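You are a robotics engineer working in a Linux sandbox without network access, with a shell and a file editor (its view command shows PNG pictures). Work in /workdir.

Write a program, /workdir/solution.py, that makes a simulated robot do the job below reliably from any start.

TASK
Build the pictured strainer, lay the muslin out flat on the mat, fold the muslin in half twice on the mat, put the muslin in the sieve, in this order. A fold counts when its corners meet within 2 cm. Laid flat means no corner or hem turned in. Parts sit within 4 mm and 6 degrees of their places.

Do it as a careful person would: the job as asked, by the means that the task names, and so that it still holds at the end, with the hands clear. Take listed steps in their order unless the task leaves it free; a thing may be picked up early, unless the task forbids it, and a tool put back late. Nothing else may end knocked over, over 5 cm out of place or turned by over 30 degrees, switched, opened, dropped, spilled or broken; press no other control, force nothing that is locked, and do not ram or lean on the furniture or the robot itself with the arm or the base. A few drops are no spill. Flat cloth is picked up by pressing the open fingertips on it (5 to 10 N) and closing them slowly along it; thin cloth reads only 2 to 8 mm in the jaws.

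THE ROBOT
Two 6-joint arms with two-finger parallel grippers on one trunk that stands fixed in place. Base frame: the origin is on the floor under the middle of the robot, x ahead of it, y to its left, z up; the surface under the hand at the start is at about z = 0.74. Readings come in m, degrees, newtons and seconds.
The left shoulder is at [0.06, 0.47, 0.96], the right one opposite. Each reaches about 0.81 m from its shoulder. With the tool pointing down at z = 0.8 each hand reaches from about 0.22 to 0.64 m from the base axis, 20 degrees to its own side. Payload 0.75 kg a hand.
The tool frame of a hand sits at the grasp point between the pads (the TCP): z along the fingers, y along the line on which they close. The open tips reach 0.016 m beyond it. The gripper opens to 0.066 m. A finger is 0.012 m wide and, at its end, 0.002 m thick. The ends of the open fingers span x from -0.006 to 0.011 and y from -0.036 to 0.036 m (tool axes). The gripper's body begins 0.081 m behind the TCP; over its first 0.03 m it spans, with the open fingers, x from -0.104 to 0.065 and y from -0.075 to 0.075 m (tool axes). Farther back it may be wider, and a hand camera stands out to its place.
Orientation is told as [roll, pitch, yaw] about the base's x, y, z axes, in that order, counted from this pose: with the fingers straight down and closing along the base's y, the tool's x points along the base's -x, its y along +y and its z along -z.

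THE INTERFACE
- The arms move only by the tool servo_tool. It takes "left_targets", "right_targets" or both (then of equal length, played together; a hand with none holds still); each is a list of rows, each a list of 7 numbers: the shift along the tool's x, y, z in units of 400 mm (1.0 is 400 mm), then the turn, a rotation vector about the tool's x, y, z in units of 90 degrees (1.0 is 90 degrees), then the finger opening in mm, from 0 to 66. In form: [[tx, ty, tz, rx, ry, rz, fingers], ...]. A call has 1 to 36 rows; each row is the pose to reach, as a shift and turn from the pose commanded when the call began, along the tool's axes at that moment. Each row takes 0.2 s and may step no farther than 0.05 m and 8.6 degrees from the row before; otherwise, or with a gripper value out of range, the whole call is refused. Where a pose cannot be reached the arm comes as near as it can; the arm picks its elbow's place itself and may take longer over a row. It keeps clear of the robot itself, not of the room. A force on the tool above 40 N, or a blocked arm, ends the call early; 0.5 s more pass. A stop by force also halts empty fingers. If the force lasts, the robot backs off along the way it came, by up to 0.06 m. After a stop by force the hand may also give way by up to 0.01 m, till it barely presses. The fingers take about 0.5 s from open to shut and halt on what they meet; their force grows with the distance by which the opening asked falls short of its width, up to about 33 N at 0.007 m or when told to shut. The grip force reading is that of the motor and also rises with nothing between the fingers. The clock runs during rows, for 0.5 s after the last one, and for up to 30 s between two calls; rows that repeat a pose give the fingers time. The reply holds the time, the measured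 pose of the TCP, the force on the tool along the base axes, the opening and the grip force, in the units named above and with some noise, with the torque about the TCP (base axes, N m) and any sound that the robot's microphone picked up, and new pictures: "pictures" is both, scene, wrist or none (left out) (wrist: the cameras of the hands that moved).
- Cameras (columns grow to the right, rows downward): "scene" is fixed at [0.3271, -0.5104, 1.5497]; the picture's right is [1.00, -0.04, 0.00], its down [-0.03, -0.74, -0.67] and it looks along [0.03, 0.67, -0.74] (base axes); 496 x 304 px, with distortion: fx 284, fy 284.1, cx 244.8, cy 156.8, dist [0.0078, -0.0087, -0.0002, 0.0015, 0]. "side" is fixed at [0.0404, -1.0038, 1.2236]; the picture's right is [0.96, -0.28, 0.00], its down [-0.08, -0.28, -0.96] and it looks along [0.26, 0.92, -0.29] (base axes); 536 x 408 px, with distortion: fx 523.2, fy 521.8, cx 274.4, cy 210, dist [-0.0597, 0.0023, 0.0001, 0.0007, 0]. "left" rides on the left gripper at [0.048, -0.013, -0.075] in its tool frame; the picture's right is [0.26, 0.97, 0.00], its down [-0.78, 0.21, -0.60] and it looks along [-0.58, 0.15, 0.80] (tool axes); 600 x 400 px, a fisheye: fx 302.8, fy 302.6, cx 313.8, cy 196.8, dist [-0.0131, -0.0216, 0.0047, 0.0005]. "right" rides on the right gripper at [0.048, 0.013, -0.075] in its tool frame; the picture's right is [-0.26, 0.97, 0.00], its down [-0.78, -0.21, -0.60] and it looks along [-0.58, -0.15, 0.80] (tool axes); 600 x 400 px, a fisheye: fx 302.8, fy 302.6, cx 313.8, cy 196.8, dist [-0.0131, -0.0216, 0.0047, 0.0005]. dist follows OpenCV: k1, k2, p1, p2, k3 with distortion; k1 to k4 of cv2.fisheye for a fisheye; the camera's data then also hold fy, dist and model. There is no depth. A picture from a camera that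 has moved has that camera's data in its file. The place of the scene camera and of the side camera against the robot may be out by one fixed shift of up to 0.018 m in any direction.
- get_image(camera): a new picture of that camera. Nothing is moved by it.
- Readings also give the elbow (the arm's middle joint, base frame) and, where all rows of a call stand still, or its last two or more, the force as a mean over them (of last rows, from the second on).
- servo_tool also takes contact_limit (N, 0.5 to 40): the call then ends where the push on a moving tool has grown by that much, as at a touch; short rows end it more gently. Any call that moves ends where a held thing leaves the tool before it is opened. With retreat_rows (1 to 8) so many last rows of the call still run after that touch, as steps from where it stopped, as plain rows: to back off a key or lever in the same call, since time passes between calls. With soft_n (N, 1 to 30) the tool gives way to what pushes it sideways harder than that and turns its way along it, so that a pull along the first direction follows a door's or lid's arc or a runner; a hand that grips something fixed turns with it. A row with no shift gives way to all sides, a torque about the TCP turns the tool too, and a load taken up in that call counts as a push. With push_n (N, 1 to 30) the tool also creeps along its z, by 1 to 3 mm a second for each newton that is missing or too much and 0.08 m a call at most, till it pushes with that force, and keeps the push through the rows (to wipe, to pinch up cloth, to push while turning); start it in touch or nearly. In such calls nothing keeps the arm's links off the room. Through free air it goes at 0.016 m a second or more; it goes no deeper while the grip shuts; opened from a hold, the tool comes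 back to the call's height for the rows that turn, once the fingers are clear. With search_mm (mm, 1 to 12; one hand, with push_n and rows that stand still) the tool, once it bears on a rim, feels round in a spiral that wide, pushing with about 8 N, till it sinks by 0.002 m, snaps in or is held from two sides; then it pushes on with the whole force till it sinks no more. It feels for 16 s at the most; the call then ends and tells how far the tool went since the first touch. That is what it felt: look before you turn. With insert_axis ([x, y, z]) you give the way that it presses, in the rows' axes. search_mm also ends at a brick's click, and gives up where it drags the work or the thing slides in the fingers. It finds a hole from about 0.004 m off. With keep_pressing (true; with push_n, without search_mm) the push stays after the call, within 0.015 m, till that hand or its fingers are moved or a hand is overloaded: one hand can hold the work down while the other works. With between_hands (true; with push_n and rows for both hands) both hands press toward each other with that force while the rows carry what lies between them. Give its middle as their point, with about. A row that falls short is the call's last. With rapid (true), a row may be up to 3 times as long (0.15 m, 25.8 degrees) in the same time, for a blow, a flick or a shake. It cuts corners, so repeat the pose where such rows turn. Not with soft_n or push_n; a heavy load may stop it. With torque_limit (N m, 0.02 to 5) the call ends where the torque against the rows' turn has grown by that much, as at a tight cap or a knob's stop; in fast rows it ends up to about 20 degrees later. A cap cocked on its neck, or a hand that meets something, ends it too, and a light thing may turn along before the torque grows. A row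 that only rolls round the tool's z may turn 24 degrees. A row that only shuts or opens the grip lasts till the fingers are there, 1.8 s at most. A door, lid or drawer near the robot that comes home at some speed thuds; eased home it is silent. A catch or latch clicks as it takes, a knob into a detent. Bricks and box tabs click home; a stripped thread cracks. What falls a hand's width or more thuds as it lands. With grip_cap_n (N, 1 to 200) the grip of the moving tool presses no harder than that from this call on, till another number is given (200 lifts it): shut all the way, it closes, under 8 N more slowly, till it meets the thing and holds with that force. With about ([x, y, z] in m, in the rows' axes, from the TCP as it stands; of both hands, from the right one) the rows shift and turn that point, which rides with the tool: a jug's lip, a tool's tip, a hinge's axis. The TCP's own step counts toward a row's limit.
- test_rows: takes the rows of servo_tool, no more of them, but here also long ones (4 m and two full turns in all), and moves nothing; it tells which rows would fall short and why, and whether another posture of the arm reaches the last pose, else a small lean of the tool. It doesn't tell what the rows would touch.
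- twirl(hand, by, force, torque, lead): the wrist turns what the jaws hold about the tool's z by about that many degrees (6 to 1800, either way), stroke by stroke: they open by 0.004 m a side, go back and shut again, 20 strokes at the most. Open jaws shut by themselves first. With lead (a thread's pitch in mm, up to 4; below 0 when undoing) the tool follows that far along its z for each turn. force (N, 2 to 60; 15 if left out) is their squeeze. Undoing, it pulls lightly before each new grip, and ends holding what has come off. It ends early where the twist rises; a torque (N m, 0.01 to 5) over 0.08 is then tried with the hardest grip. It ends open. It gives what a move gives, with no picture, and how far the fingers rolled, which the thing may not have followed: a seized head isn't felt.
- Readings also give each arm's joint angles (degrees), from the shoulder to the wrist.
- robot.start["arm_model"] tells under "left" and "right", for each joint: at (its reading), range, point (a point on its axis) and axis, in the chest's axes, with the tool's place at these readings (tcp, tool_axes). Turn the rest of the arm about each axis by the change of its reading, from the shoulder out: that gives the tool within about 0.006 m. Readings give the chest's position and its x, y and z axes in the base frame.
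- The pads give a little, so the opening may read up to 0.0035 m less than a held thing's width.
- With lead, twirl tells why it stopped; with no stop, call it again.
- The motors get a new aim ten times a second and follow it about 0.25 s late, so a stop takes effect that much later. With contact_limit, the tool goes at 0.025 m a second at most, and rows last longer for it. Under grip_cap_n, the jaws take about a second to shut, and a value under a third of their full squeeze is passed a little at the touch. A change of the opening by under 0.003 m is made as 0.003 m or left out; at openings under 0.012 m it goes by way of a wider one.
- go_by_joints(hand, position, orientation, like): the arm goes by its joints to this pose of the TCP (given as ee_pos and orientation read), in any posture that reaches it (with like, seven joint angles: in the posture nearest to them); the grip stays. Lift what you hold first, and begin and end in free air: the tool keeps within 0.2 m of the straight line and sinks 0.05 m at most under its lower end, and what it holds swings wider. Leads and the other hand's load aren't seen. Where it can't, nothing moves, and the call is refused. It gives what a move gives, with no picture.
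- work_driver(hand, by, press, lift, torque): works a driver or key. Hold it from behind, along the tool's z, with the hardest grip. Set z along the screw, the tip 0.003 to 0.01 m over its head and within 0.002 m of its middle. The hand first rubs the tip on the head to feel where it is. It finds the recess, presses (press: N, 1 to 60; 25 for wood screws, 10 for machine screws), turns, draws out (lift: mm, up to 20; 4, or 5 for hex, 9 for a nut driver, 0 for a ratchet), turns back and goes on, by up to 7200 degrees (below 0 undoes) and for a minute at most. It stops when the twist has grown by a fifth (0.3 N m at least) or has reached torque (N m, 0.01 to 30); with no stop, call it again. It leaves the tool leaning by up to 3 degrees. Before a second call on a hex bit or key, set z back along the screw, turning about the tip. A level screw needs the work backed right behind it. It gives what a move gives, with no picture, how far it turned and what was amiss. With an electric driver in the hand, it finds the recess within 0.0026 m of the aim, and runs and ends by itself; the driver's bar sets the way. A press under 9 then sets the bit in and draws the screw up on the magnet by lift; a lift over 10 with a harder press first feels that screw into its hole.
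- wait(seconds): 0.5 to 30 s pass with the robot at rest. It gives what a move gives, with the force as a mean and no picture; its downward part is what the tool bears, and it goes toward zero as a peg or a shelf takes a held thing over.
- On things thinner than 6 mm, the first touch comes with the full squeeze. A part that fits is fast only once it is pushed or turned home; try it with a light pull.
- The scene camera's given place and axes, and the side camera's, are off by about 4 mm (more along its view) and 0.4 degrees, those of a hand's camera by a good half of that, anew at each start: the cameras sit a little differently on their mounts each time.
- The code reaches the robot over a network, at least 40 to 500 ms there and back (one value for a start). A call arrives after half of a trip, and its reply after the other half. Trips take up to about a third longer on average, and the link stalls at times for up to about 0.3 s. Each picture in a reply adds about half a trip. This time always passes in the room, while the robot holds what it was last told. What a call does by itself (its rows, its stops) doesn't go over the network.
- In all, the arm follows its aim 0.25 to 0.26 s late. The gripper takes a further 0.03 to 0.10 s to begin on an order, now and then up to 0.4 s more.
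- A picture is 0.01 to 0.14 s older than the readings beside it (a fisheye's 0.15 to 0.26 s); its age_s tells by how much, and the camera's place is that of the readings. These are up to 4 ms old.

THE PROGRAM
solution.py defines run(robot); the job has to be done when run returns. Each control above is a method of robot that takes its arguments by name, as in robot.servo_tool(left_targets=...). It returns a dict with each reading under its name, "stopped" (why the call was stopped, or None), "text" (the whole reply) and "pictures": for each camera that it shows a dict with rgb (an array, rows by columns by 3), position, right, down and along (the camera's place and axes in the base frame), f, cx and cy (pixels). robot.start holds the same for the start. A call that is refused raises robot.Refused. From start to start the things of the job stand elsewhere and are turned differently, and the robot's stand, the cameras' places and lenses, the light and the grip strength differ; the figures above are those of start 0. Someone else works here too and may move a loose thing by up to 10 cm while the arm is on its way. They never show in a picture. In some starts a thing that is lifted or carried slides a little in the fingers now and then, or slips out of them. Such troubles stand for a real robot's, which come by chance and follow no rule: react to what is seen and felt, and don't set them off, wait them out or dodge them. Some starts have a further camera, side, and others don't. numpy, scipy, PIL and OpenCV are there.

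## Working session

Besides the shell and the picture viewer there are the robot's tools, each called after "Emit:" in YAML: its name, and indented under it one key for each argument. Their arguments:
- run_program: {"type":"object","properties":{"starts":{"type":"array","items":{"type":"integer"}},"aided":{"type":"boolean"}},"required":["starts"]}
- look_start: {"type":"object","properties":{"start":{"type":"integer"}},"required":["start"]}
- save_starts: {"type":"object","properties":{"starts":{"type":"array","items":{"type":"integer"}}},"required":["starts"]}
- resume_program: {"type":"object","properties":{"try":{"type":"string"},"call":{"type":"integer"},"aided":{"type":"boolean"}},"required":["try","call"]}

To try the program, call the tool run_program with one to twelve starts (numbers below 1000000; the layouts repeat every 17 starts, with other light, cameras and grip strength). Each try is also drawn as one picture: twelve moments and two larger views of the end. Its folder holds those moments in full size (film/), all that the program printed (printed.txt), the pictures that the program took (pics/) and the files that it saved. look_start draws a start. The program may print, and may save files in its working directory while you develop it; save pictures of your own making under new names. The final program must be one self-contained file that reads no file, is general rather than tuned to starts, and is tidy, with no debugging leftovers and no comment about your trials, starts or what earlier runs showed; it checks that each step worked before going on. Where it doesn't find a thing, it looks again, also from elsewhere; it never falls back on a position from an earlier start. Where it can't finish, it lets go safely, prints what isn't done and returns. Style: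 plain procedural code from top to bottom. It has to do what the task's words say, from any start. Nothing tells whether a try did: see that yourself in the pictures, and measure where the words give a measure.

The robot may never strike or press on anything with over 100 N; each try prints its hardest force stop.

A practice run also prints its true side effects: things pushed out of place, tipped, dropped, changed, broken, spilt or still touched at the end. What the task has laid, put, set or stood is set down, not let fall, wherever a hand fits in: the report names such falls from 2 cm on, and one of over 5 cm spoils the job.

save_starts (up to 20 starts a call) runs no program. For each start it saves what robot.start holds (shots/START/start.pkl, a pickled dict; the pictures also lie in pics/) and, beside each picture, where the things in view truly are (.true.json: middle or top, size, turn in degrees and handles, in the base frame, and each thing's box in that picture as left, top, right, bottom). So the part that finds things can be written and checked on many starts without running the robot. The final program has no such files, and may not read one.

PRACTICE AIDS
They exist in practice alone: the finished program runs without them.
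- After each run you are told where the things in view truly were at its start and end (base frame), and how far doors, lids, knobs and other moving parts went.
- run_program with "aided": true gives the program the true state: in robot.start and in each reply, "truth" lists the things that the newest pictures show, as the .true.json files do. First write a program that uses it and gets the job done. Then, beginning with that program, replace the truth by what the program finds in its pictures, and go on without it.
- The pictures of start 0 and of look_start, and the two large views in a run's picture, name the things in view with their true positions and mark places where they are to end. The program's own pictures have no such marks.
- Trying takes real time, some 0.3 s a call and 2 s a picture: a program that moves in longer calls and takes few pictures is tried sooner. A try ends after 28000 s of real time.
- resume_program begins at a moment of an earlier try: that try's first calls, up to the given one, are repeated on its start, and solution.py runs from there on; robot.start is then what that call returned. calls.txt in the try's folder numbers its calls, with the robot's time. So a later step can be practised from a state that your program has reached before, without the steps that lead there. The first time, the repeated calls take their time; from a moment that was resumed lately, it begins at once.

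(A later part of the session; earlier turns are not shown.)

View /workdir/runs/034_start5/snaps.png

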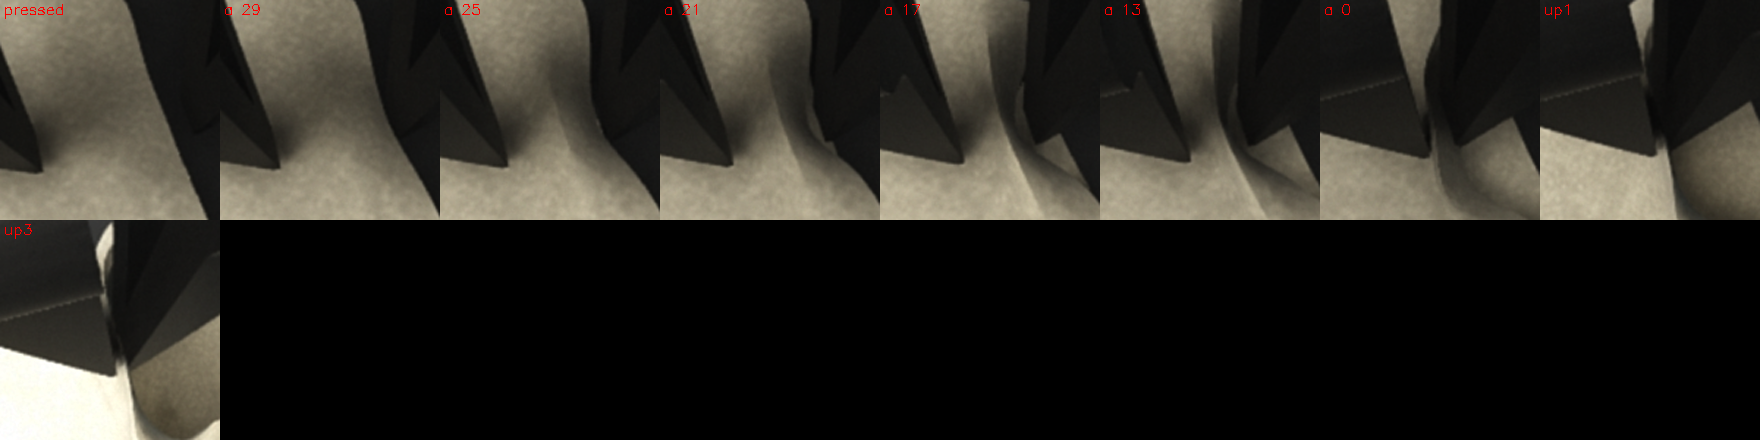

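```bash
cd /workdir; cat src/60_cloth.py src/63_pinch.py
```

```text
# ---------------------------------------------------------------- seeing the muslin

SIDE = 0.24


def cloth_cells(w, view):
    """Which cells show muslin in this view, and which can be judged at all."""
    colour, seen = overhead(without_surroundings(w, view), MAT_TOP + 0.001)
    mat = place_of(w, "mat")
    on_mat, off_mat = covered(mat, MAT_HALF - 0.005, MAT_HALF - 0.005), ~covered(mat, MAT_HALF + 0.005, MAT_HALF + 0.005)
    red, blueness = colour[..., 0], colour[..., 2] - colour[..., 0]
    if (seen & off_mat).sum() < 200:
        blue, table_red = 60.0, 180.0
    else:
        blue = np.percentile(blueness[seen & off_mat], 65)
        table_red = np.median(red[seen & off_mat & (blueness > 0.6 * blue)])
    dark = table_red / 1.36
    if (seen & on_mat).sum() > 2000:
        dark = min(np.percentile(red[seen & on_mat], 15) * 1.05, dark * 1.15)
    white = np.percentile(red[seen], 99.5) if seen.any() else 255.0
    pale = blueness < 0.42 * blue
    bright = red > dark + max(0.4 * (white - dark), 0.2 * dark)
    cloth = np.where(on_mat, bright, pale & np.where(off_mat, red > 0.6 * dark, bright))
    arm = cv2.dilate((red < 0.6 * dark).astype(np.uint8), disc(2)) > 0
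    beside = MAP_XY[..., 1] < w["cloth_limit"]
    return cloth, seen & ~arm & beside & (on_mat | (table_red < 232) & (MAP_XY[..., 0] > TABLE_EDGE))


def find_cloth(w, views):
    """The muslin's outline as all these views agree on it, or None."""
    votes = [cloth_cells(w, view) for view in views]
    judged = np.any([seen for _, seen in votes], 0)
    mask = tidy(np.all([cloth | ~seen for cloth, seen in votes], 0) & judged)
    for area, points in patches(mask):
        cells = tuple(np.round((points - MAP_START) / CELL).astype(int).T)
        cut = cv2.dilate(np.pad(~judged, 1, constant_values=True).astype(np.uint8), disc(3))[1:-1, 1:-1][cells] > 0
        if 0.08 < area / SIDE ** 2 < 1.25 and cut.mean() < 0.45 and np.ptp(points, axis=0).max() < 1.6 * SIDE:
            return {"outline": evenly(points), "share": area / SIDE ** 2, "cut": points[cut],
                    "middle": np.r_[middle_of(points), MAT_TOP]}
    return None


def middle_of(points):
    moments = cv2.moments(points.astype(np.float32))
    return np.array([moments["m10"], moments["m01"]]) / moments["m00"]


def evenly(points, step=0.002):
    """A closed outline, smoothed and cut into equal steps."""
    points = sum(np.roll(points, k, 0) for k in (-1, 0, 1)) / 3
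    closed = np.vstack([points, points[:1]])
    length = np.r_[0, np.cumsum(np.linalg.norm(np.diff(closed, axis=0), axis=1))]
    return np.stack([np.interp(np.arange(0, length[-1], step), length, closed[:, k]) for k in (0, 1)], 1)


def fit_line(points):
    """A point on the best line, its direction along the points' order, and their scatter about it."""
    middle = points.mean(0)
    _, sizes, axes = np.linalg.svd(points - middle, full_matrices=False)
    return middle, axes[0] * np.sign(axes[0] @ (points[-1] - points[0])), sizes[1] / np.sqrt(len(points))


def cross2(a, b):
    return a[..., 0] * b[..., 1] - a[..., 1] * b[..., 0]


def jutting_points(cloth):
    """The places where the outline juts out, each with the way into the cloth and how much it is like a true corner."""
    outline, found = cloth["outline"], []
    before, after = unit(outline - np.roll(outline, 9, 0)), unit(np.roll(outline, -9, 0) - outline)
    turn = np.arctan2(cross2(before, after), (before * after).sum(1))
    for k in np.flatnonzero((turn > 0.45) & (turn >= np.max([np.roll(turn, k) for k in range(-9, 10)], 0))):
        if len(cloth["cut"]) and np.linalg.norm(cloth["cut"] - outline[k], axis=1).min() < 0.008:
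            continue
        _, first, rough_first = fit_line(np.roll(outline, -k, 0)[-20:-2])
        _, second, rough_second = fit_line(np.roll(outline, -k, 0)[3:21])
        angle = np.arctan2(cross2(first, second), first @ second)
        likeness = np.exp(-((angle - np.pi / 2) / 0.4) ** 2 - (max(rough_first, rough_second) / 0.003) ** 2
                          - (max(angle - turn[k], 0) / 0.5) ** 2)
        found.append({"point": np.r_[outline[k], MAT_TOP], "inward": bearing(after[k] - before[k] + second - first),
                      "turn": turn[k], "likeness": likeness, "index": k})
    return found


def four_sides(cloth):
    """The corners of the four-sided figure that fits the outline best, counter-clockwise, and the outline's worst miss."""
    outline = cloth["outline"]
    corners = cv2.boxPoints(cv2.minAreaRect(outline.astype(np.float32))).astype(float)
    corners = corners if cross2(corners[1] - corners[0], corners[2] - corners[1]) > 0 else corners[::-1]
    for _ in range(2):
        sides = np.roll(corners, -1, 0) - corners
        depth = cross2(unit(sides), outline[:, None] - corners)
        along = ((outline[:, None] - corners) * sides).sum(2) / (sides ** 2).sum(1)
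        lines = []
        for k in range(4):
            own = (np.abs(depth).argmin(1) == k) & (np.abs(along[:, k] - 0.5) < 0.4)
            if own.sum() < 8:
                return corners, 1.0
            lines.append(fit_line(outline[own][np.argsort(along[own, k])])[:2])
        corners = np.array([a + u * cross2(b - a, v) / cross2(u, v) for (a, u), (b, v) in zip(lines[-1:] + lines, lines)])
    depth = cross2(unit(np.roll(corners, -1, 0) - corners), outline[:, None] - corners)
    missing = np.linalg.norm(outline[:, None] - corners, axis=2).min(0)
    return corners, max(np.abs(depth.min(1)).max(), 0.7 * missing.max())


def corner_gaps(cloth):
    """The corners of the whole square that fits the outline best, and how far the outline falls short of each."""
    corners = four_sides(cloth)[0]
    spokes = ((corners - corners.mean(0)) @ [1, 1j] * (-1j) ** np.arange(4)).sum()
    ideal = (SIDE + 0.002) / np.sqrt(2) * spokes / abs(spokes) * 1j ** np.arange(4)
    ideal = corners.mean(0) + np.c_[ideal.real, ideal.imag]
    return ideal, np.array([max(-depth_in(cloth, corner), 0.0) for corner in ideal])


def side_lengths(corners):
    return np.linalg.norm(np.roll(corners, -1, 0) - corners, axis=1)


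def depth_in(cloth, point):
    """How far a point lies inside the muslin's outline."""
    return cv2.pointPolygonTest(1000 * cloth["outline"].astype(np.float32), (1000 * point[0], 1000 * point[1]), True) / 1000


def on_mat_by(w, point):
    """How far a point lies inside the mat's edge."""
    return MAT_HALF - np.abs(apply(inv(place_of(w, "mat")), [point[0], point[1], MAT_TOP])[:2]).max()


def has_folds(cloth, count):
    """Whether the outline is that of the muslin lying flat, or truly folded in half once or twice."""
    corners, miss = four_sides(cloth)
    sides = np.sort(side_lengths(corners))
    if count == 0:
        return cloth["share"] > 0.98 and corner_gaps(cloth)[1].max() < 0.007 and sides[0] > SIDE - 0.01
    over = sides - (SIDE / 2, SIDE / 2, SIDE / count, SIDE / count)
    return miss < 0.012 and over.min() > -0.016 and over.max() < 0.016


def look_at_cloth(w, target):
    """Find the muslin near the target, with both cameras if both hands reach there."""
    views, mat_seen = [], on_mat_by(w, target) < 0
    loosen(w, "mat", 0.004, 0.025)
    for turn, distance in ((1.75, 0.42), (0.2, 0.38), (-1.0, 0.38)):
        poses = {hand: watch_pose(w, hand, target, -SIDES[hand] * turn, distance, 0.42 if turn > 1 else 0.0) for hand in HANDS}
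        if turn < 1 or target[1] < -0.15 or poses["left"] is None:
            poses["left"] = park(w, "left")
        if poses["right"] is None:
            poses["right"] = park(w, "right")
        new = watch(w, poses)
        views += new
        mat_seen = any([observe(w, view, "mat", mat_shape) for view in new]) or mat_seen
        if not mat_seen and len(views) > 1:
            mat_seen = locate(w, "mat", views, MAT_TOP, 0.0004)
        cloth = find_cloth(w, views)
        if cloth is not None and len(cloth["cut"]) < 8:
            break
        if cloth is not None:
            target = cloth["middle"]
    return cloth


def search_cloth(w):
    """Find the muslin: on the mat or where the hands last left it, else anywhere on the free part of the table."""
    mat = place_of(w, "mat")[:3, 3]
    beside = [np.r_[x, y, MAT_TOP] for x, y in ((0.52, -0.22), (0.34, -0.26), (0.46, -0.46), (0.6, 0.02))]
    first = [mat] if w["on_mat"] else []
    for target in first + beside + [mat]:
        cloth = look_at_cloth(w, target)
        if cloth is not None:
            w["on_mat"] = on_mat_by(w, cloth["middle"]) > -0.04
            print("seen", round(cloth["share"], 3), four_sides(cloth)[1], side_lengths(four_sides(cloth)[0]), "gaps", (corner_gaps(cloth)[1] * 1e3).round(), len(cloth["cut"])); cloth_state(w, "seen")  # DEV
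            return cloth
    raise GiveUp("cannot find the muslin")


# ---------------------------------------------------------------- pinching the muslin
# A style tells where the outer and the inner finger start and where they meet, counted inward from the muslin's edge.
# A scoop sweeps the outer finger along the mat against the inner one, and takes all layers by a short tab;
# a ridge has both fingers on the cloth, and gathers its top layer alone.

SCOOP, WIDE_SCOOP, RIDGE = (-0.007, 0.021, 0.021), (-0.009, 0.035, 0.035), (0.006, 0.048, 0.027)
PINCH_PUSH, SCOOP_TILT, HEM_INSET = 7.0, 0.06, 0.008


def level_pose(w, hand, spot, yaw, wrist):
    """The pose with both fingertips level on the spot that leans most nearly as `wrist` tells, and its cost; or None."""
    for pitch in sorted(np.radians(np.arange(-50, 51, 5)), key=lambda pitch: abs(pitch - wrist @ heading(yaw))):
        T = raised(at_tip(tool_axes(yaw, pitch), spot), 0.006 * abs(np.sin(pitch)))
        if fits(w, hand, T, 0.008) and fits(w, hand, raised(T, 0.04), 0.008):
            return (pitch / 0.6) ** 2 + 0.1 * wrap(yaw - outward(w, hand, spot)) ** 2, T
    return None


def grasps_at(w, hand, edge, way, style, wrist=np.zeros(3)):
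    """The ways for a hand to pinch in this style from the edge point inward along `way`: its poses open and shut."""
    outer, inner, meet = style
    spot = edge + (outer + inner) / 2 * way
    spot[2] = (MAT_TOP if on_mat_by(w, edge + inner * way) > 0 else TABLE) + 0.001
    level = (on_mat_by(w, edge + outer * way) > 0) == (spot[2] > MAT_TOP)
    tilt = 0.0 if outer > 0 else SCOOP_TILT if level else SCOOP_TILT / 2
    found = []
    for cost, T in filter(None, (level_pose(w, hand, spot, bearing(way) + flip, wrist) for flip in (-np.pi / 2, np.pi / 2))):
        T = at_tip(rot(np.cross(way, UP) * tilt) @ T[:3, :3], tip_of(T))
        found.append({"cost": cost, "way": way, "style": style, "pose": T, "held": shifted(T, (meet - (outer + inner) / 2) * way)})
    return found


def closing_pose(grasp, opening):
    return between(grasp["held"], grasp["pose"], opening / opening_for(grasp))


def on_one_level(w, edge, way, style):
    """Whether the mat's edge leaves the fingers free to close in this style."""
    outer, inner = (on_mat_by(w, edge + far * way) for far in style[:2])
    return max(outer, inner) < -0.006 or inner > 0.006 and outer > (0.001 if style[0] > 0 else -0.016)


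def edge_grasps(w, hand, cloth, point, way, style):
    """The ways for a hand to pinch the muslin's edge near a point, closing along `way`."""
    for aside in sorted(np.arange(-0.024, 0.025, 0.002), key=abs):
        track = [point + aside * np.cross(UP, way) + far * way for far in np.arange(-0.01, 0.02, 0.001)]
        edge = next((spot for spot in track if depth_in(cloth, spot) > 0.0005), None)
        if edge is None or depth_in(cloth, edge + style[1] * way) < HEM_INSET:
            continue
        for extra, own in enumerate([style] + [tuple(np.add(RIDGE, deeper)) for deeper in np.arange(0.0, 0.035, 0.006)]):
            if on_one_level(w, edge, way, own):
                return [dict(grasp, cost=grasp["cost"] + 20 * abs(aside) + 0.6 * extra + (extra > 0))
                        for grasp in grasps_at(w, hand, edge, way, own)]
        break
    return []


def widened(grasp):
    """The grasp to try where this one came up empty."""
    outer, inner, meet = grasp["style"]
    style = WIDE_SCOOP if outer < 0 else (outer - 0.007, inner + 0.007, meet)
    return dict(grasp, style=style, pose=shifted(grasp["pose"], (style[0] + style[1] - outer - inner) / 2 * grasp["way"]),
                held=shifted(grasp["held"], (style[2] - meet) * grasp["way"]))


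def opening_for(grasp):
    return 1000 * (grasp["style"][1] - grasp["style"][0])


def holds_cloth(w, hand):
    return w[hand]["opening"] > 0.0008


def close_on_cloth(w, grasps):
    """Press the open fingertips down, close them slowly, and lift a little."""
    touch_down(w, {hand: grasp["pose"] for hand, grasp in grasps.items()})
    press(w, PINCH_PUSH, {hand: [opening_for(grasp)] for hand, grasp in grasps.items()})
    for h, g in grasps.items(): print('pressed', h, g["style"], miss_of(w, h, g["pose"], TIP) * 1e3, w[h]['force'], np.degrees(split_turn(w[h], g["pose"])).round())  # DEV
    goals, grips = {}, {}
    for hand, grasp in grasps.items():
        grips[hand] = [*np.linspace(opening_for(grasp), 13.0, 6), 0.0, 0.0, 0.0]
        sunk = miss_of(w, hand, grasp["pose"], TIP)[2]
        goals[hand] = [raised(closing_pose(grasp, grip), sunk) for grip in grips[hand][1:7]]
    if not move_hands(w, goals, step=0.012, grip=grips, forces=dict.fromkeys(grasps, -PINCH_PUSH * UP)):
        press(w, PINCH_PUSH, dict.fromkeys(grasps, [0.0] * 2))
    for h, g in grasps.items(): print('shut', h, w[h]['opening'], miss_of(w, h, g["held"], TIP) * 1e3, w[h]['force'])  # DEV
    for _ in range(3):
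        if move_hands(w, {hand: [raised(grasp["held"], 0.025)] for hand, grasp in grasps.items()}, step=0.012, grip=0.0):
            break
    print('lifted', [w[h]['opening'] for h in grasps])  # DEV
    regain_aims(w, grasps)


def come_over(w, poses, grips):
    """Bring these hands down to just above their poses, with the other one out of the way."""
    for hand in HANDS:
        if hand not in poses and np.linalg.norm(miss_of(w, hand, park(w, hand))) > 0.03:
            travel(w, {hand: park(w, hand)})
    travel(w, {hand: raised(T, 0.08) for hand, T in poses.items()}, {hand: [raised(T, 0.014)] for hand, T in poses.items()},
           grip=grips, learn=True)


def pinch(w, grasps):
    """Take the muslin with these grasps, widening those that come up empty; tell whether all hands hold it."""
    come_over(w, {hand: grasp["pose"] for hand, grasp in grasps.items()},
              {hand: [opening_for(grasp)] for hand, grasp in grasps.items()})
    close_on_cloth(w, grasps)
    empty = {hand: widened(grasp) for hand, grasp in grasps.items() if not holds_cloth(w, hand)}
    if empty and clearance(w, {hand: grasp["pose"] for hand, grasp in empty.items()}) > 0:
        grasps.update(empty)
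        move_hands(w, {hand: [raised(grasp["pose"], 0.016)] for hand, grasp in empty.items()},
                   grip={hand: [opening_for(grasp)] for hand, grasp in empty.items()})
        close_on_cloth(w, empty)
    if all(holds_cloth(w, hand) for hand in grasps):
        return True
    move_hands(w, {hand: [raised(grasp["held"], 0.003)] for hand, grasp in grasps.items()}, step=0.012)
    let_go(w, {hand: -grasp["way"] for hand, grasp in grasps.items()})
    return False


def carry(w, routes, step):
    """Take the muslin along the routes; if it slips, go on with what is still held. Tell whether it all arrived."""
    if not move_hands(w, routes, step=step) and any(holds_cloth(w, hand) for hand in routes):
        regain_aims(w, routes)
        move_hands(w, {hand: route[-1:] for hand, route in routes.items()}, step=step)
    return all(holds_cloth(w, hand) for hand in routes)


def let_go(w, aways, stroke=0.03, force=0.0, poses=None):
    """Open the fingers and stroke them off the muslin, each hand its own way, so that the tab it held lies down."""
    poses = poses or {hand: tool(w, hand) for hand in aways}
    set_grips(w, aways, 16.0)
    ends = {}
    for hand, away in aways.items():
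        steps = [shifted(poses[hand], share * stroke * away) for share in (1.0, 0.75, 0.5, 0.25, 0.0)]
        ends[hand] = next((T for T in steps if fits(w, hand, T, 0.002)), steps[-1])
    for goals, options in (({hand: [T] for hand, T in ends.items()}, {"step": 0.008, "forces": dict.fromkeys(ends, -force * UP)}),
                           ({hand: [raised(T, 0.07)] for hand, T in ends.items()}, {})):
        for _ in range(3):
            if move_hands(w, goals, grip=16.0, **options):
                break
        print("stroked", *[(h, miss_of(w, h, goals[h][0], TIP) * 1e3, w[h]["force"]) for h in goals]) if options else 0  # DEV
```

```bash
cd /workdir; cat src/65_handle.py src/70_fold.py src/80_main.py
```

```text
# ---------------------------------------------------------------- laying the muslin out

IRON = 2.5
SMOOTHING, SMOOTH_PUSH = (0.001, 0.059, 0.059), 4.0


def staleness(w, jut):
    """1 for a point where a hand lately let go or failed, else 0."""
    return float(any(np.linalg.norm((jut["point"] - point)[:2]) < 0.05 for point in w["held_at"]))


def trail_route(w, hand, T):
    """Poses that lift the muslin from the pinch at T and trail it down across the mat, toward the hand's side; or None."""
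    along, yaw = np.array([0.0, SIDES[hand], 0.0]), split_turn(w[hand], T)[2]
    for nearer in np.arange(0.0, 0.1, 0.015):
        middle = place_of(w, "mat")[:3, 3] + [-0.6 * nearer, -0.025, 0.0]
        points = [tip_of(T) + UP * 0.25, middle + (nearer - 0.13) * along + UP * (0.35 - nearer),
                  middle + (nearer - 0.13) * along + UP * (0.27 - nearer), middle + 0.09 * along + UP * 0.05,
                  middle + 0.12 * along + UP * 0.006]
        route = [hold_pose(w, hand, point, yaw) for point in points]
        if all(step is not None for step in route):
            return route
    return None


def draw_out(w, cloth):
    """Lift the muslin by one point of its outline, and lay it out lengthwise over the mat."""
    options = [(jut["turn"] + 2 * jut["likeness"] - 0.3 * (grasp["cost"] + skew ** 2) - staleness(w, jut)
                + w["chance"].uniform(0, 0.2), hand, grasp, jut)
               for hand in HANDS for jut in jutting_points(cloth) for skew in (0.0, 0.5, -0.5)
               for grasp in edge_grasps(w, hand, cloth, jut["point"], heading(jut["inward"] + skew), SCOOP)]
    for _, hand, grasp, jut in sorted(options, key=lambda option: -option[0]):
        route = trail_route(w, hand, grasp["held"])
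        if route is not None:
            w["held_at"], w["doubled"] = [jut["point"]], False
            if pinch(w, {hand: grasp}):
                carry(w, {hand: route}, 0.035)
                w["held_at"], w["on_mat"] = [], True
                let_go(w, {hand: np.array([0.0, SIDES[hand], 0.0])})
            return


def lay_frame(w):
    mat = place_of(w, "mat")
    return upright(*mat[:3, 3], wrap(yaw_of(mat), np.pi / 2))


def lay_route(w, hand, plan, grasp, width):
    """A hand's poses from holding the muslin up, `width` from the other hand, to having trailed it down; or None."""
    inset = abs(cross2(plan["span"], tip_of(grasp["held"]) - plan["pair"][hand]["point"]))
    end = SIDE / 2 - min(inset, 0.025) if plan["hem"] else 0.07
    across = min(width / 2 - 0.008, 0.108) - (hand == "right") * width
    yaw = split_turn(w[hand], grasp["held"])[2] + plan["swing"]
    route = [hold_pose(w, hand, apply(lay_frame(w), [plan["way"] * (end - behind), across, height]), yaw)
             for behind, height in ((0.27, 0.27), (0.235, 0.19), (0.065, 0.045), (0.0, 0.003))]
    return route if all(T is not None and abs(split_turn(w[hand], T)[2] - yaw) < 1 for T in route) else None


def plan_spread(w, cloth, pair, hem, flip):
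    """How both hands pinch these two points and lay the muslin down, the same side up unless `flip`; or None."""
    span = pair["left"]["point"] - pair["right"]["point"]
    plan = {"pair": pair, "hem": hem, "span": unit(span), "swing": wrap(yaw_of(lay_frame(w)) + np.pi / 2 - bearing(span)),
            "way": np.sign(cross2(span, cloth["middle"] - pair["right"]["point"])) * (-1 if flip else 1)}
    skews = (0.0, 0.3, -0.3) if flip else (0.4, -0.4, 0.0, 0.8, 1.2, 1.57)
    options = {hand: [dict(grasp, cost=grasp["cost"] + 2 * (skew - skews[0]) ** 2) for skew in skews
                      for grasp in edge_grasps(w, hand, cloth, pair[hand]["point"], -SIDES[hand] * heading(
                          bearing(span) - SIDES[hand] * plan["way"] * skew), pair[hand]["style"])] for hand in HANDS}
    tried = 0
    for both in sorted(((a, b) for a in options["left"] for b in options["right"]), key=lambda p: p[0]["cost"] + p[1]["cost"]):
        grasps = dict(zip(HANDS, both))
        held = {hand: grasp["held"] for hand, grasp in grasps.items()}
        if any(grasp.get("useless") for grasp in both) or clearance(w, held) < 0.006:
            continue
        width = np.linalg.norm(tip_of(held["left"]) - tip_of(held["right"]))
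        routes = {hand: lay_route(w, hand, plan, grasps[hand], width) for hand in HANDS}
        for hand in HANDS:
            grasps[hand]["useless"] = routes[hand] is None
        if all(routes.values()):
            routes = {hand: [raised(held[hand], 0.17)] + routes[hand] for hand in HANDS}
            if tightest(w, held, routes) > 0.003:
                return dict(plan, grasps=grasps, routes=routes, cost=both[0]["cost"] + both[1]["cost"] + 0.5 * plan["swing"] ** 2)
            tried += 1
            if tried > 4:
                break
    return None


def choose_spread(w, cloth, flip):
    """The plan for the two points of the outline that are most like the ends of one hem, or None."""
    juts, outline, pairs = jutting_points(cloth), cloth["outline"], []
    for jut in juts:
        layered = cloth["share"] < 0.7 and not staleness(w, jut) and w["doubled"]
        jut["style"] = RIDGE if layered else SCOOP
    for first in juts:
        for second in juts:
            span = second["point"] - first["point"]
            length, count = np.linalg.norm(span), (second["index"] - first["index"]) % len(outline)
            if length < 0.15 or count > len(outline) / 2:
                continue
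            bulge = np.abs(cross2(unit(span), np.roll(outline, -first["index"], 0)[:count] - first["point"][:2])).max()
            hem = bulge < 0.018 and 0.19 < length < 0.262
            stale = staleness(w, first), staleness(w, second)
            score = (first["likeness"] + second["likeness"] + 0.3 * (first["turn"] + second["turn"]) + 4 * length
                     + hem * (1 + 2 * max(first["likeness"], second["likeness"])) - 0.3 * sum(stale) - 4 * min(stale)
                     + w["chance"].uniform(0, 0.2))
            pairs += [(score, dict(zip(HANDS, pair)), hem) for pair in ((first, second), (second, first))
                      if pair[0]["point"][1] - pair[1]["point"][1] > -0.06]
    best = None
    for score, pair, hem in sorted(pairs, key=lambda pair: -pair[0]):
        if best is not None and score < best["score"]:
            break
        plan = plan_spread(w, cloth, pair, hem, flip)
        if plan is not None and (best is None or score - 0.3 * plan["cost"] > best["score"]):
            best = dict(plan, score=score - 0.3 * plan["cost"])
    return best


def hands_apart(w):
    return np.linalg.norm(tip_of(tool(w, "left")) - tip_of(tool(w, "right")))


def draw_taut(w, poses, step):
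    """Move the hands apart from these poses until they lag."""
    along = tip_of(poses["left"]) - tip_of(poses["right"])
    for extra in np.arange(step, 0.25, step):
        move_hands(w, {hand: [shifted(poses[hand], SIDES[hand] * unit(along) * extra / 2)] for hand in HANDS}, step=0.012)
        lag = np.linalg.norm(along) + extra - hands_apart(w)
        print("stretch", round(hands_apart(w), 4), round(lag * 1e3, 1), w["left"]["opening"], w["right"]["opening"])  # DEV
        if lag > 0.007 or hands_apart(w) > 1.3 * SIDE or not all(holds_cloth(w, hand) for hand in HANDS):
            break


def spread_out(w, plan):
    """Lift the muslin with both hands, draw it taut, and trail it down on the mat."""
    grasps, routes = plan["grasps"], plan["routes"]
    w["held_at"] = [jut["point"] for jut in plan["pair"].values()]
    if not pinch(w, grasps):
        return
    held = carry(w, {hand: routes[hand][:2] for hand in HANDS}, 0.035)
    if held:
        draw_taut(w, {hand: routes[hand][1] for hand in HANDS}, 0.014 if plan["hem"] else 0.022)
        w["doubled"] = hands_apart(w) > SIDE - 0.01
        plan["hem"] = not w["doubled"] and (plan["hem"] or hands_apart(w) > 0.18)
        taut = {hand: lay_route(w, hand, plan, grasps[hand], hands_apart(w) - 0.004) for hand in HANDS}
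        routes = taut if all(taut.values()) else routes
    cloth_state(w, "hanging")  # DEV
    held = carry(w, {hand: routes[hand][-4:] for hand in HANDS}, 0.024)
    cloth_state(w, "down")  # DEV
    w["held_at"] = [tip_of(tool(w, hand)) for hand in HANDS]
    let_go(w, {hand: -rot(UP * plan["swing"]) @ grasps[hand]["way"] for hand in HANDS}, 0.036, IRON * held,
           {hand: routes[hand][-1] for hand in HANDS})


def smoothing_stroke(w, corner, inward):
    """The best way to pin the muslin near a corner with one finger and stroke out over it with the other, or None."""
    options = []
    for hand in HANDS:
        for skew in (0.0, 0.35, -0.35, 0.65, -0.65):
            way = rot(UP * skew) @ inward
            edge = corner + 0.009 * (inward - way)
            options += [(grasp["cost"] + 2 * skew ** 2 + 0.2 * SIDES[hand] * inward[1], hand, grasp)
                        for grasp in grasps_at(w, hand, edge, way, SMOOTHING)
                        if fits(w, hand, shifted(grasp["pose"], -0.008 * way), 0.006)]
    return min(options, key=lambda option: option[0])[1:] if options else None


def smooth_corners(w, strokes):
    """Press the shut fingertips on the muslin and open them, so that the outer ones lay its corners down."""
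    shut = {hand: closing_pose(grasp, 4.0) for hand, grasp in strokes.items()}
    come_over(w, shut, dict.fromkeys(strokes, [4.0]))
    touch_down(w, shut)
    goals, grips = {}, [*np.linspace(4.0, 58.0, 9)[1:], OPEN]
    for hand, grasp in strokes.items():
        sunk = miss_of(w, hand, shut[hand], TIP)[2]
        goals[hand] = [raised(closing_pose(grasp, grip), sunk) for grip in grips]
    move_hands(w, goals, step=0.03, grip=dict.fromkeys(strokes, grips + [OPEN] * 3),
               forces={hand: -SMOOTH_PUSH * (UP + 0.3 * grasp["way"]) for hand, grasp in strokes.items()})
    print("smoothed", *[(h, miss_of(w, h, goals[h][-1], TIP) * 1e3, w[h]["force"]) for h in goals])  # DEV
    rise(w, strokes, 0.06)


def smooth_out(w, corners):
    """Stroke down those corners of the spread muslin that a hand can reach, two at a time where there is room."""
    corners = np.c_[corners, np.full(4, MAT_TOP)]
    strokes = [stroke for corner in sorted(corners, key=lambda corner: corner[0])
               if (stroke := smoothing_stroke(w, corner, unit(corners.mean(0) - corner)))]
    print("strokes", [(h, g["pose"][:2, 3].round(2), round(g["cost"], 1)) for h, g in strokes])  # DEV
    while strokes:
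        now = dict([strokes.pop(0)])
        if strokes and strokes[0][0] not in now:
            both = {**now, strokes[0][0]: strokes[0][1]}
            if clearance(w, {hand: grasp["held"] for hand, grasp in both.items()}) > 0.005:
                now = dict(both, **dict([strokes.pop(0)]))
        smooth_corners(w, now)
        cloth_state(w, "smoothed")  # DEV


def lay_flat(w, cloth):
    """Work on the muslin until it lies flat on the mat, and give its outline."""
    smoothed = False
    for _ in range(24):
        corners, gaps = corner_gaps(cloth)
        spread_wide = cloth["share"] > 0.94 and gaps.max() < 0.03
        on_mat = min(on_mat_by(w, corner) for corner in corners) > -0.004
        if smoothed and on_mat and has_folds(cloth, 0):
            return cloth
        if spread_wide and on_mat and not smoothed:
            smooth_out(w, corners)
            smoothed, w["held_at"] = True, []
        else:
            plan = None
            if cloth["middle"][1] > place_of(w, "mat")[1, 3] - 0.2:
                plan = smoothed and choose_spread(w, cloth, True) or choose_spread(w, cloth, False)
            if plan: print("plan", round(plan["score"], 1), plan["hem"], plan["way"], "flip" * smoothed)  # DEV
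            if plan:
                spread_out(w, plan)
            else:
                draw_out(w, cloth)
            smoothed = False
        cloth = search_cloth(w)
    raise GiveUp("the muslin does not lie flat")


# ---------------------------------------------------------------- folding

MIDDLE_RIDGE, END_SCOOP, CORNER_SCOOP = (0.001, 0.045, 0.023), (-0.008, 0.035, 0.035), (-0.008, 0.028, 0.028)
TAUT, FOLD_SHORT = 0.002, 0.006


def turning_route(w, hand, grasp, start, goal):
    """Poses that turn the edge pinched at `start` over onto `goal`, ending with the fingers pointing back; or None."""
    way, first, route = grasp["way"], tip_of(grasp["held"]), []
    span = goal - start - (2 * (first - start) @ way + FOLD_SHORT) * way
    for share in np.linspace(0.1, 1.0, 10):
        height = 0.012 * share + 0.38 * (span @ way) * np.sin(np.pi * share)
        back = rot(np.cross(UP, way) * grasp["back"] * np.clip(2 * share - 0.7, 0.0, 1.0))
        route.append(at_tip(back @ grasp["held"][:3, :3], first + span * (1 - np.cos(np.pi * share)) / 2 + UP * height))
    return route if all(fits(w, hand, T, 0.003) for T in route[::-1]) else None


def end_turns(w, start, goal):
    """The ways to scoop up an end of the doubled muslin at `start` and turn it over: (cost, hand, grasp)."""
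    way, turns = unit(goal - start), []
    for hand in HANDS if on_one_level(w, start, way, END_SCOOP) else ():
        for lean in (0.0, -0.17, -0.35, 0.17, -0.5):
            for grasp in grasps_at(w, hand, start, way, END_SCOOP, lean * heading(outward(w, hand, start))):
                backs = (back for back in np.arange(0.88, 0.4, -0.07) if turning_route(w, hand, dict(grasp, back=back), start, goal))
                if back := next(backs, None):
                    turns.append((grasp["cost"] - 3 * back, hand, dict(grasp, back=back)))
    return turns


def strip_places(w):
    """Places on the mat for the doubled muslin, with x along it, from which a hand can fold it again with room to spare."""
    mat, options = place_of(w, "mat")[:3, 3], []
    for angle in np.radians([20, 30, 40]):
        for shift in ((0.0, 0.0), (0.0, 0.025), (0.012, 0.015), (0.0, 0.045)):
            place = upright(*mat, angle) @ pose(p=[*shift, 0.0])
            room = min(on_mat_by(w, corner) for corner in apply(place, rectangle(0.12, 0.06, 0, ANY, 0.06)[:, :3]))
            costs = [min([turn[0] for turn in end_turns(w, *apply(place, [[0.12 + more, y, 0], [more - 0.12, y, 0]]))] + [9.0])
                     for more, y in ((0.008, -0.02), (-0.008, 0.015))]
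            options.append((sum(costs) + 100 * max(0.012 - room, 0) - 0.5 * angle, place))
    print("places", np.array([o[0] for o in options]).round(1) + 5.3)  # DEV
    return [place for _, place in sorted(options, key=lambda option: option[0])]


def middle_routes(w, hand, spot, middle, way, swing, end):
    """Ways for a hand to lift a point of the fold line, swing round, and trail both halves down: (cost, grasp, poses)."""
    trail, spoke = rot(UP * swing) @ way, (spot - middle) * (1 + TAUT / np.linalg.norm(spot - middle))
    over = end - 0.19 * trail
    stages = [(middle + (over - middle) * share + UP * height, share) for share, height in ((0, 0.12), (1 / 3, 0.13), (2 / 3, 0.13))]
    stages += [(end - behind * trail + UP * height, 1.0) for behind, height in ((0.19, 0.13), (0.14, 0.098), (0.045, 0.04), (0.0, 0.008))]
    wrist, found = unit(spoke) * (0.3 if hand == "right" else 0.0), []
    for grasp in grasps_at(w, hand, spot - MIDDLE_RIDGE[2] * way, way, MIDDLE_RIDGE, wrist):
        yaw, route = split_turn(w[hand], grasp["pose"])[2], []
        for point, share in stages:
            T = hold_pose(w, hand, point + rot(UP * swing * share) @ spoke, yaw + swing * share, wrist @ heading(yaw))
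            if T is None or abs(split_turn(w[hand], T)[2] - yaw - swing * share) > 1:
                break
            route.append(T)
        else:
            found.append((grasp["cost"] + max(tilt_of(T @ pose(DOWN)) for T in route), grasp, route))
    return found


def plan_first_fold(w, corners, place):
    """Both hands' grasps and routes that leave the doubled muslin at this place, and the way it is trailed; or None."""
    middles, plans = (corners + np.roll(corners, -1, 0)) / 2, []
    for left, right in zip(middles, np.roll(middles, 2, 0)):
        swing = wrap(yaw_of(place) - bearing(left - right))
        for side in (1, -1) if abs(swing) < 1.7 else ():
            way, end = side * unit(np.cross(UP, left - right)), apply(place, [0.0, side * 0.055, 0.0])
            for inset in (0.14, 0.2):
                options = [middle_routes(w, hand, own + inset * (other - own), middles.mean(0), way, swing, end)
                           for hand, own, other in (("left", left, right), ("right", right, left))]
                plans += [(one[0] + other[0] + 3 * inset + 0.2 * abs(swing), side * place[:3, 1], {"left": one, "right": other})
                          for one in options[0] for other in options[1]]
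    for _, trail, both in sorted(plans, key=lambda plan: plan[0]):
        grasps, routes = ({hand: both[hand][k] for hand in HANDS} for k in (1, 2))
        if tightest(w, {hand: grasps[hand]["pose"] for hand in HANDS}, routes) > 0.006:
            print("fold plan", round(_, 2), np.degrees(yaw_of(place)).round(), trail, [np.degrees(split_turn(w[h], T)).round() for h in HANDS for T in (grasps[h]["pose"], routes[h][-1])])  # DEV
            return grasps, routes, trail
    return None


def corners_of(cloth):
    return np.c_[four_sides(cloth)[0], np.full(4, MAT_TOP)]


def fold_first(w, cloth):
    """Lift the flat muslin along its middle line, so that its halves hang together, and trail them down."""
    plan = next(filter(None, (plan_first_fold(w, corners_of(cloth), place) for place in strip_places(w))), None)
    if plan is None:
        return
    grasps, routes, w["closed_side"] = plan
    w["_way"] = grasps["left"]["way"]  # DEV
    if pinch(w, grasps):
        carry(w, {hand: routes[hand][:4] for hand in HANDS}, 0.025)
        cloth_state(w, "hanging")  # DEV
        carry(w, {hand: routes[hand][4:] for hand in HANDS}, 0.018)
        cloth_state(w, "down")  # DEV
        w["held_at"], w["doubled"] = [tip_of(tool(w, hand)) for hand in HANDS], True
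        let_go(w, dict.fromkeys(HANDS, w["closed_side"]), 0.024)


def layer_left(w, hand, edge, way):
    """Whether the hand's camera still sees muslin lying where the edge was lifted from."""
    cloth, seen = cloth_cells(w, look(w, hand))
    zone = seen & covered(upright(*(edge + 0.014 * way), bearing(way)), 0.009, 0.04)
    print("zone", zone.sum(), (cloth & zone).sum())  # DEV
    return (cloth & zone).sum() > 0.2 * zone.sum()


def fold_second(w, cloth):
    """Scoop up both layers at one end of the doubled muslin, and turn them over onto the other end."""
    corners, plans = corners_of(cloth), []
    for a, b, c, d in (np.roll(corners, -k, 0) for k in range(4)):
        share = 0.5 - 0.08 * np.sign((b - a) @ w["closed_side"])
        start, goal = a + share * (b - a), d + share * (c - d)
        if np.linalg.norm(goal - start) > 0.8 * SIDE:
            plans += [(*turn, start, goal) for turn in end_turns(w, start, goal)]
    if not plans:
        return
    _, hand, grasp, start, goal = min(plans, key=lambda plan: plan[0])
    grasps, way = {hand: grasp}, grasp["way"]
    print("end turn", hand, start, goal, np.degrees(split_turn(w[hand], grasp["pose"])).round(), grasp["back"])  # DEV
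    if not pinch(w, grasps):
        return
    route = turning_route(w, hand, grasps[hand], start, goal) or turning_route(w, hand, grasp, start, goal)
    held = carry(w, {hand: route[:3]}, 0.014)
    cloth_state(w, "lifted")  # DEV
    if not held or layer_left(w, hand, start, way):
        carry(w, {hand: route[1::-1] + [shifted(grasps[hand]["held"], 0.003 * UP - 0.002 * way)]}, 0.014)
        let_go(w, {hand: -way}, 0.036, IRON, {hand: raised(grasps[hand]["held"], 0.003)})
        return
    carry(w, {hand: route[3:]}, 0.014)
    settle(w, hand, route[-1], 0.002, TIP, 1)
    print("turned", miss_of(w, hand, route[-1], TIP) * 1e3, tip_of(route[-1]), w[hand]["opening"]); cloth_state(w, "down")  # DEV
    w["held_at"], w["closed_corner"] = [], w["closed_side"] - way
    set_grips(w, [hand], 12.0)
    move(w, hand, *(at_tip(rot(np.cross(way, UP) * back) @ route[-1][:3, :3], tip_of(route[-1]) + out * way + up * UP)
                    for out, up, back in ((0.034, 0.008, 0.19), (0.034, 0.06, 0.3))), step=0.014, grip=12.0)


def fold_muslin(w):
    """Lay the muslin out and fold it twice, starting over whenever a fold is not true; give its outline."""
    cloth = search_cloth(w)
    for _ in range(5):
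        cloth = lay_flat(w, cloth)
        for count, fold in enumerate((fold_first, fold_second)):
            for _ in range(5):
                if has_folds(cloth, count):
                    fold(w, cloth)
                    cloth = search_cloth(w)
            if not has_folds(cloth, count + 1):
                break
        else:
            return cloth
    raise GiveUp("the muslin's corners do not meet")


def sieve_route(w, grasp):
    """The left hand's poses that take the hanging muslin over the sieve and trail it in, and the way it trails; or None."""
    sieve, routes = place_of(w, "sieve"), []
    floor, first_yaw = sieve[:3, 3] - UP * 0.03, split_turn(w["left"], grasp["held"])[2]
    for way in (heading(yaw_of(sieve) + (k + 0.5) * np.pi / 2) for k in range(4)):
        yaw = first_yaw + wrap(bearing(way) - bearing(-grasp["way"]))
        points = [floor + way * ahead + UP * height for ahead, height in
                  ((-0.095, 0.205), (-0.095, 0.18), (-0.075, 0.14), (-0.02, 0.092), (0.035, 0.04), (0.06, 0.01))]
        route = [hold_pose(w, "left", np.r_[tip_of(grasp["held"])[:2], points[0][2]], first_yaw)]
        route += [hold_pose(w, "left", point, yaw, margin=-1.0) for point in points]
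        if all(T is not None for T in route) and all(abs(split_turn(w["left"], T)[2] - yaw) < 1 for T in route[1:]):
            routes.append((abs(yaw - first_yaw) + 4 * tilt_of(route[-1] @ pose(DOWN)), route, way))
    return min(routes, key=lambda option: option[0])[1:] if routes else None


def put_in_sieve(w, cloth):
    """Scoop up the folded muslin by its closed corner and lay it in the sieve; tell whether it arrived."""
    corners = corners_of(cloth)
    corner = max(corners, key=lambda corner: corner @ w["closed_corner"])
    inward = unit(corners.mean(0) - corner)
    for grasp in sorted(edge_grasps(w, "left", cloth, corner + 0.005 * inward, inward, CORNER_SCOOP), key=lambda grasp: grasp["cost"]):
        plan = sieve_route(w, grasp)
        if plan is not None and pinch(w, {"left": grasp}):
            route, way = plan
            held = carry(w, {"left": route[:1]}, 0.025) and carry(w, {"left": route[1:2]}, 0.025)
            cloth_state(w, "hanging")  # DEV
            held = held and carry(w, {"left": route[2:]}, 0.012)
            cloth_state(w, "down")  # DEV
            set_grips(w, ["left"], 14.0)
            drawn_back = shifted(tool(w, "left"), 0.012 * way + 0.012 * UP)
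            move(w, "left", drawn_back, raised(drawn_back, 0.1), grip=14.0, step=0.014)
            return held
    return False


# ---------------------------------------------------------------- the job

def touch_mat(w, hands):
    frame = lay_frame(w)
    feel_height(w, {hand: hold_pose(w, hand, apply(frame, [-0.03, SIDES[hand] * 0.1, 0.0]), yaw_of(frame)) for hand in hands}, MAT_TOP)


def turn_to_mat(w):
    """Calibrate both arms on the mat, by sight and by touch."""
    for name in ["dish", "can", *POSTS]:
        w["blocks"].pop(name, None)
    w["cloth_limit"] = footprint("base", place_of(w, "base"))[:, 1].min()
    recheck(w, "mat", 0.36)
    middle = place_of(w, "mat")[:3, 3]
    for turn, distance, least in ((1.0, 0.33, 0.55), (-1.75, 0.4, 0.42)):
        poses = {hand: watch_pose(w, hand, middle, SIDES[hand] * turn, distance, least) for hand in HANDS}
        for view in watch(w, {hand: T for hand, T in poses.items() if T is not None}):
            observe(w, view, "mat", mat_shape)
    touch_mat(w, HANDS)
```

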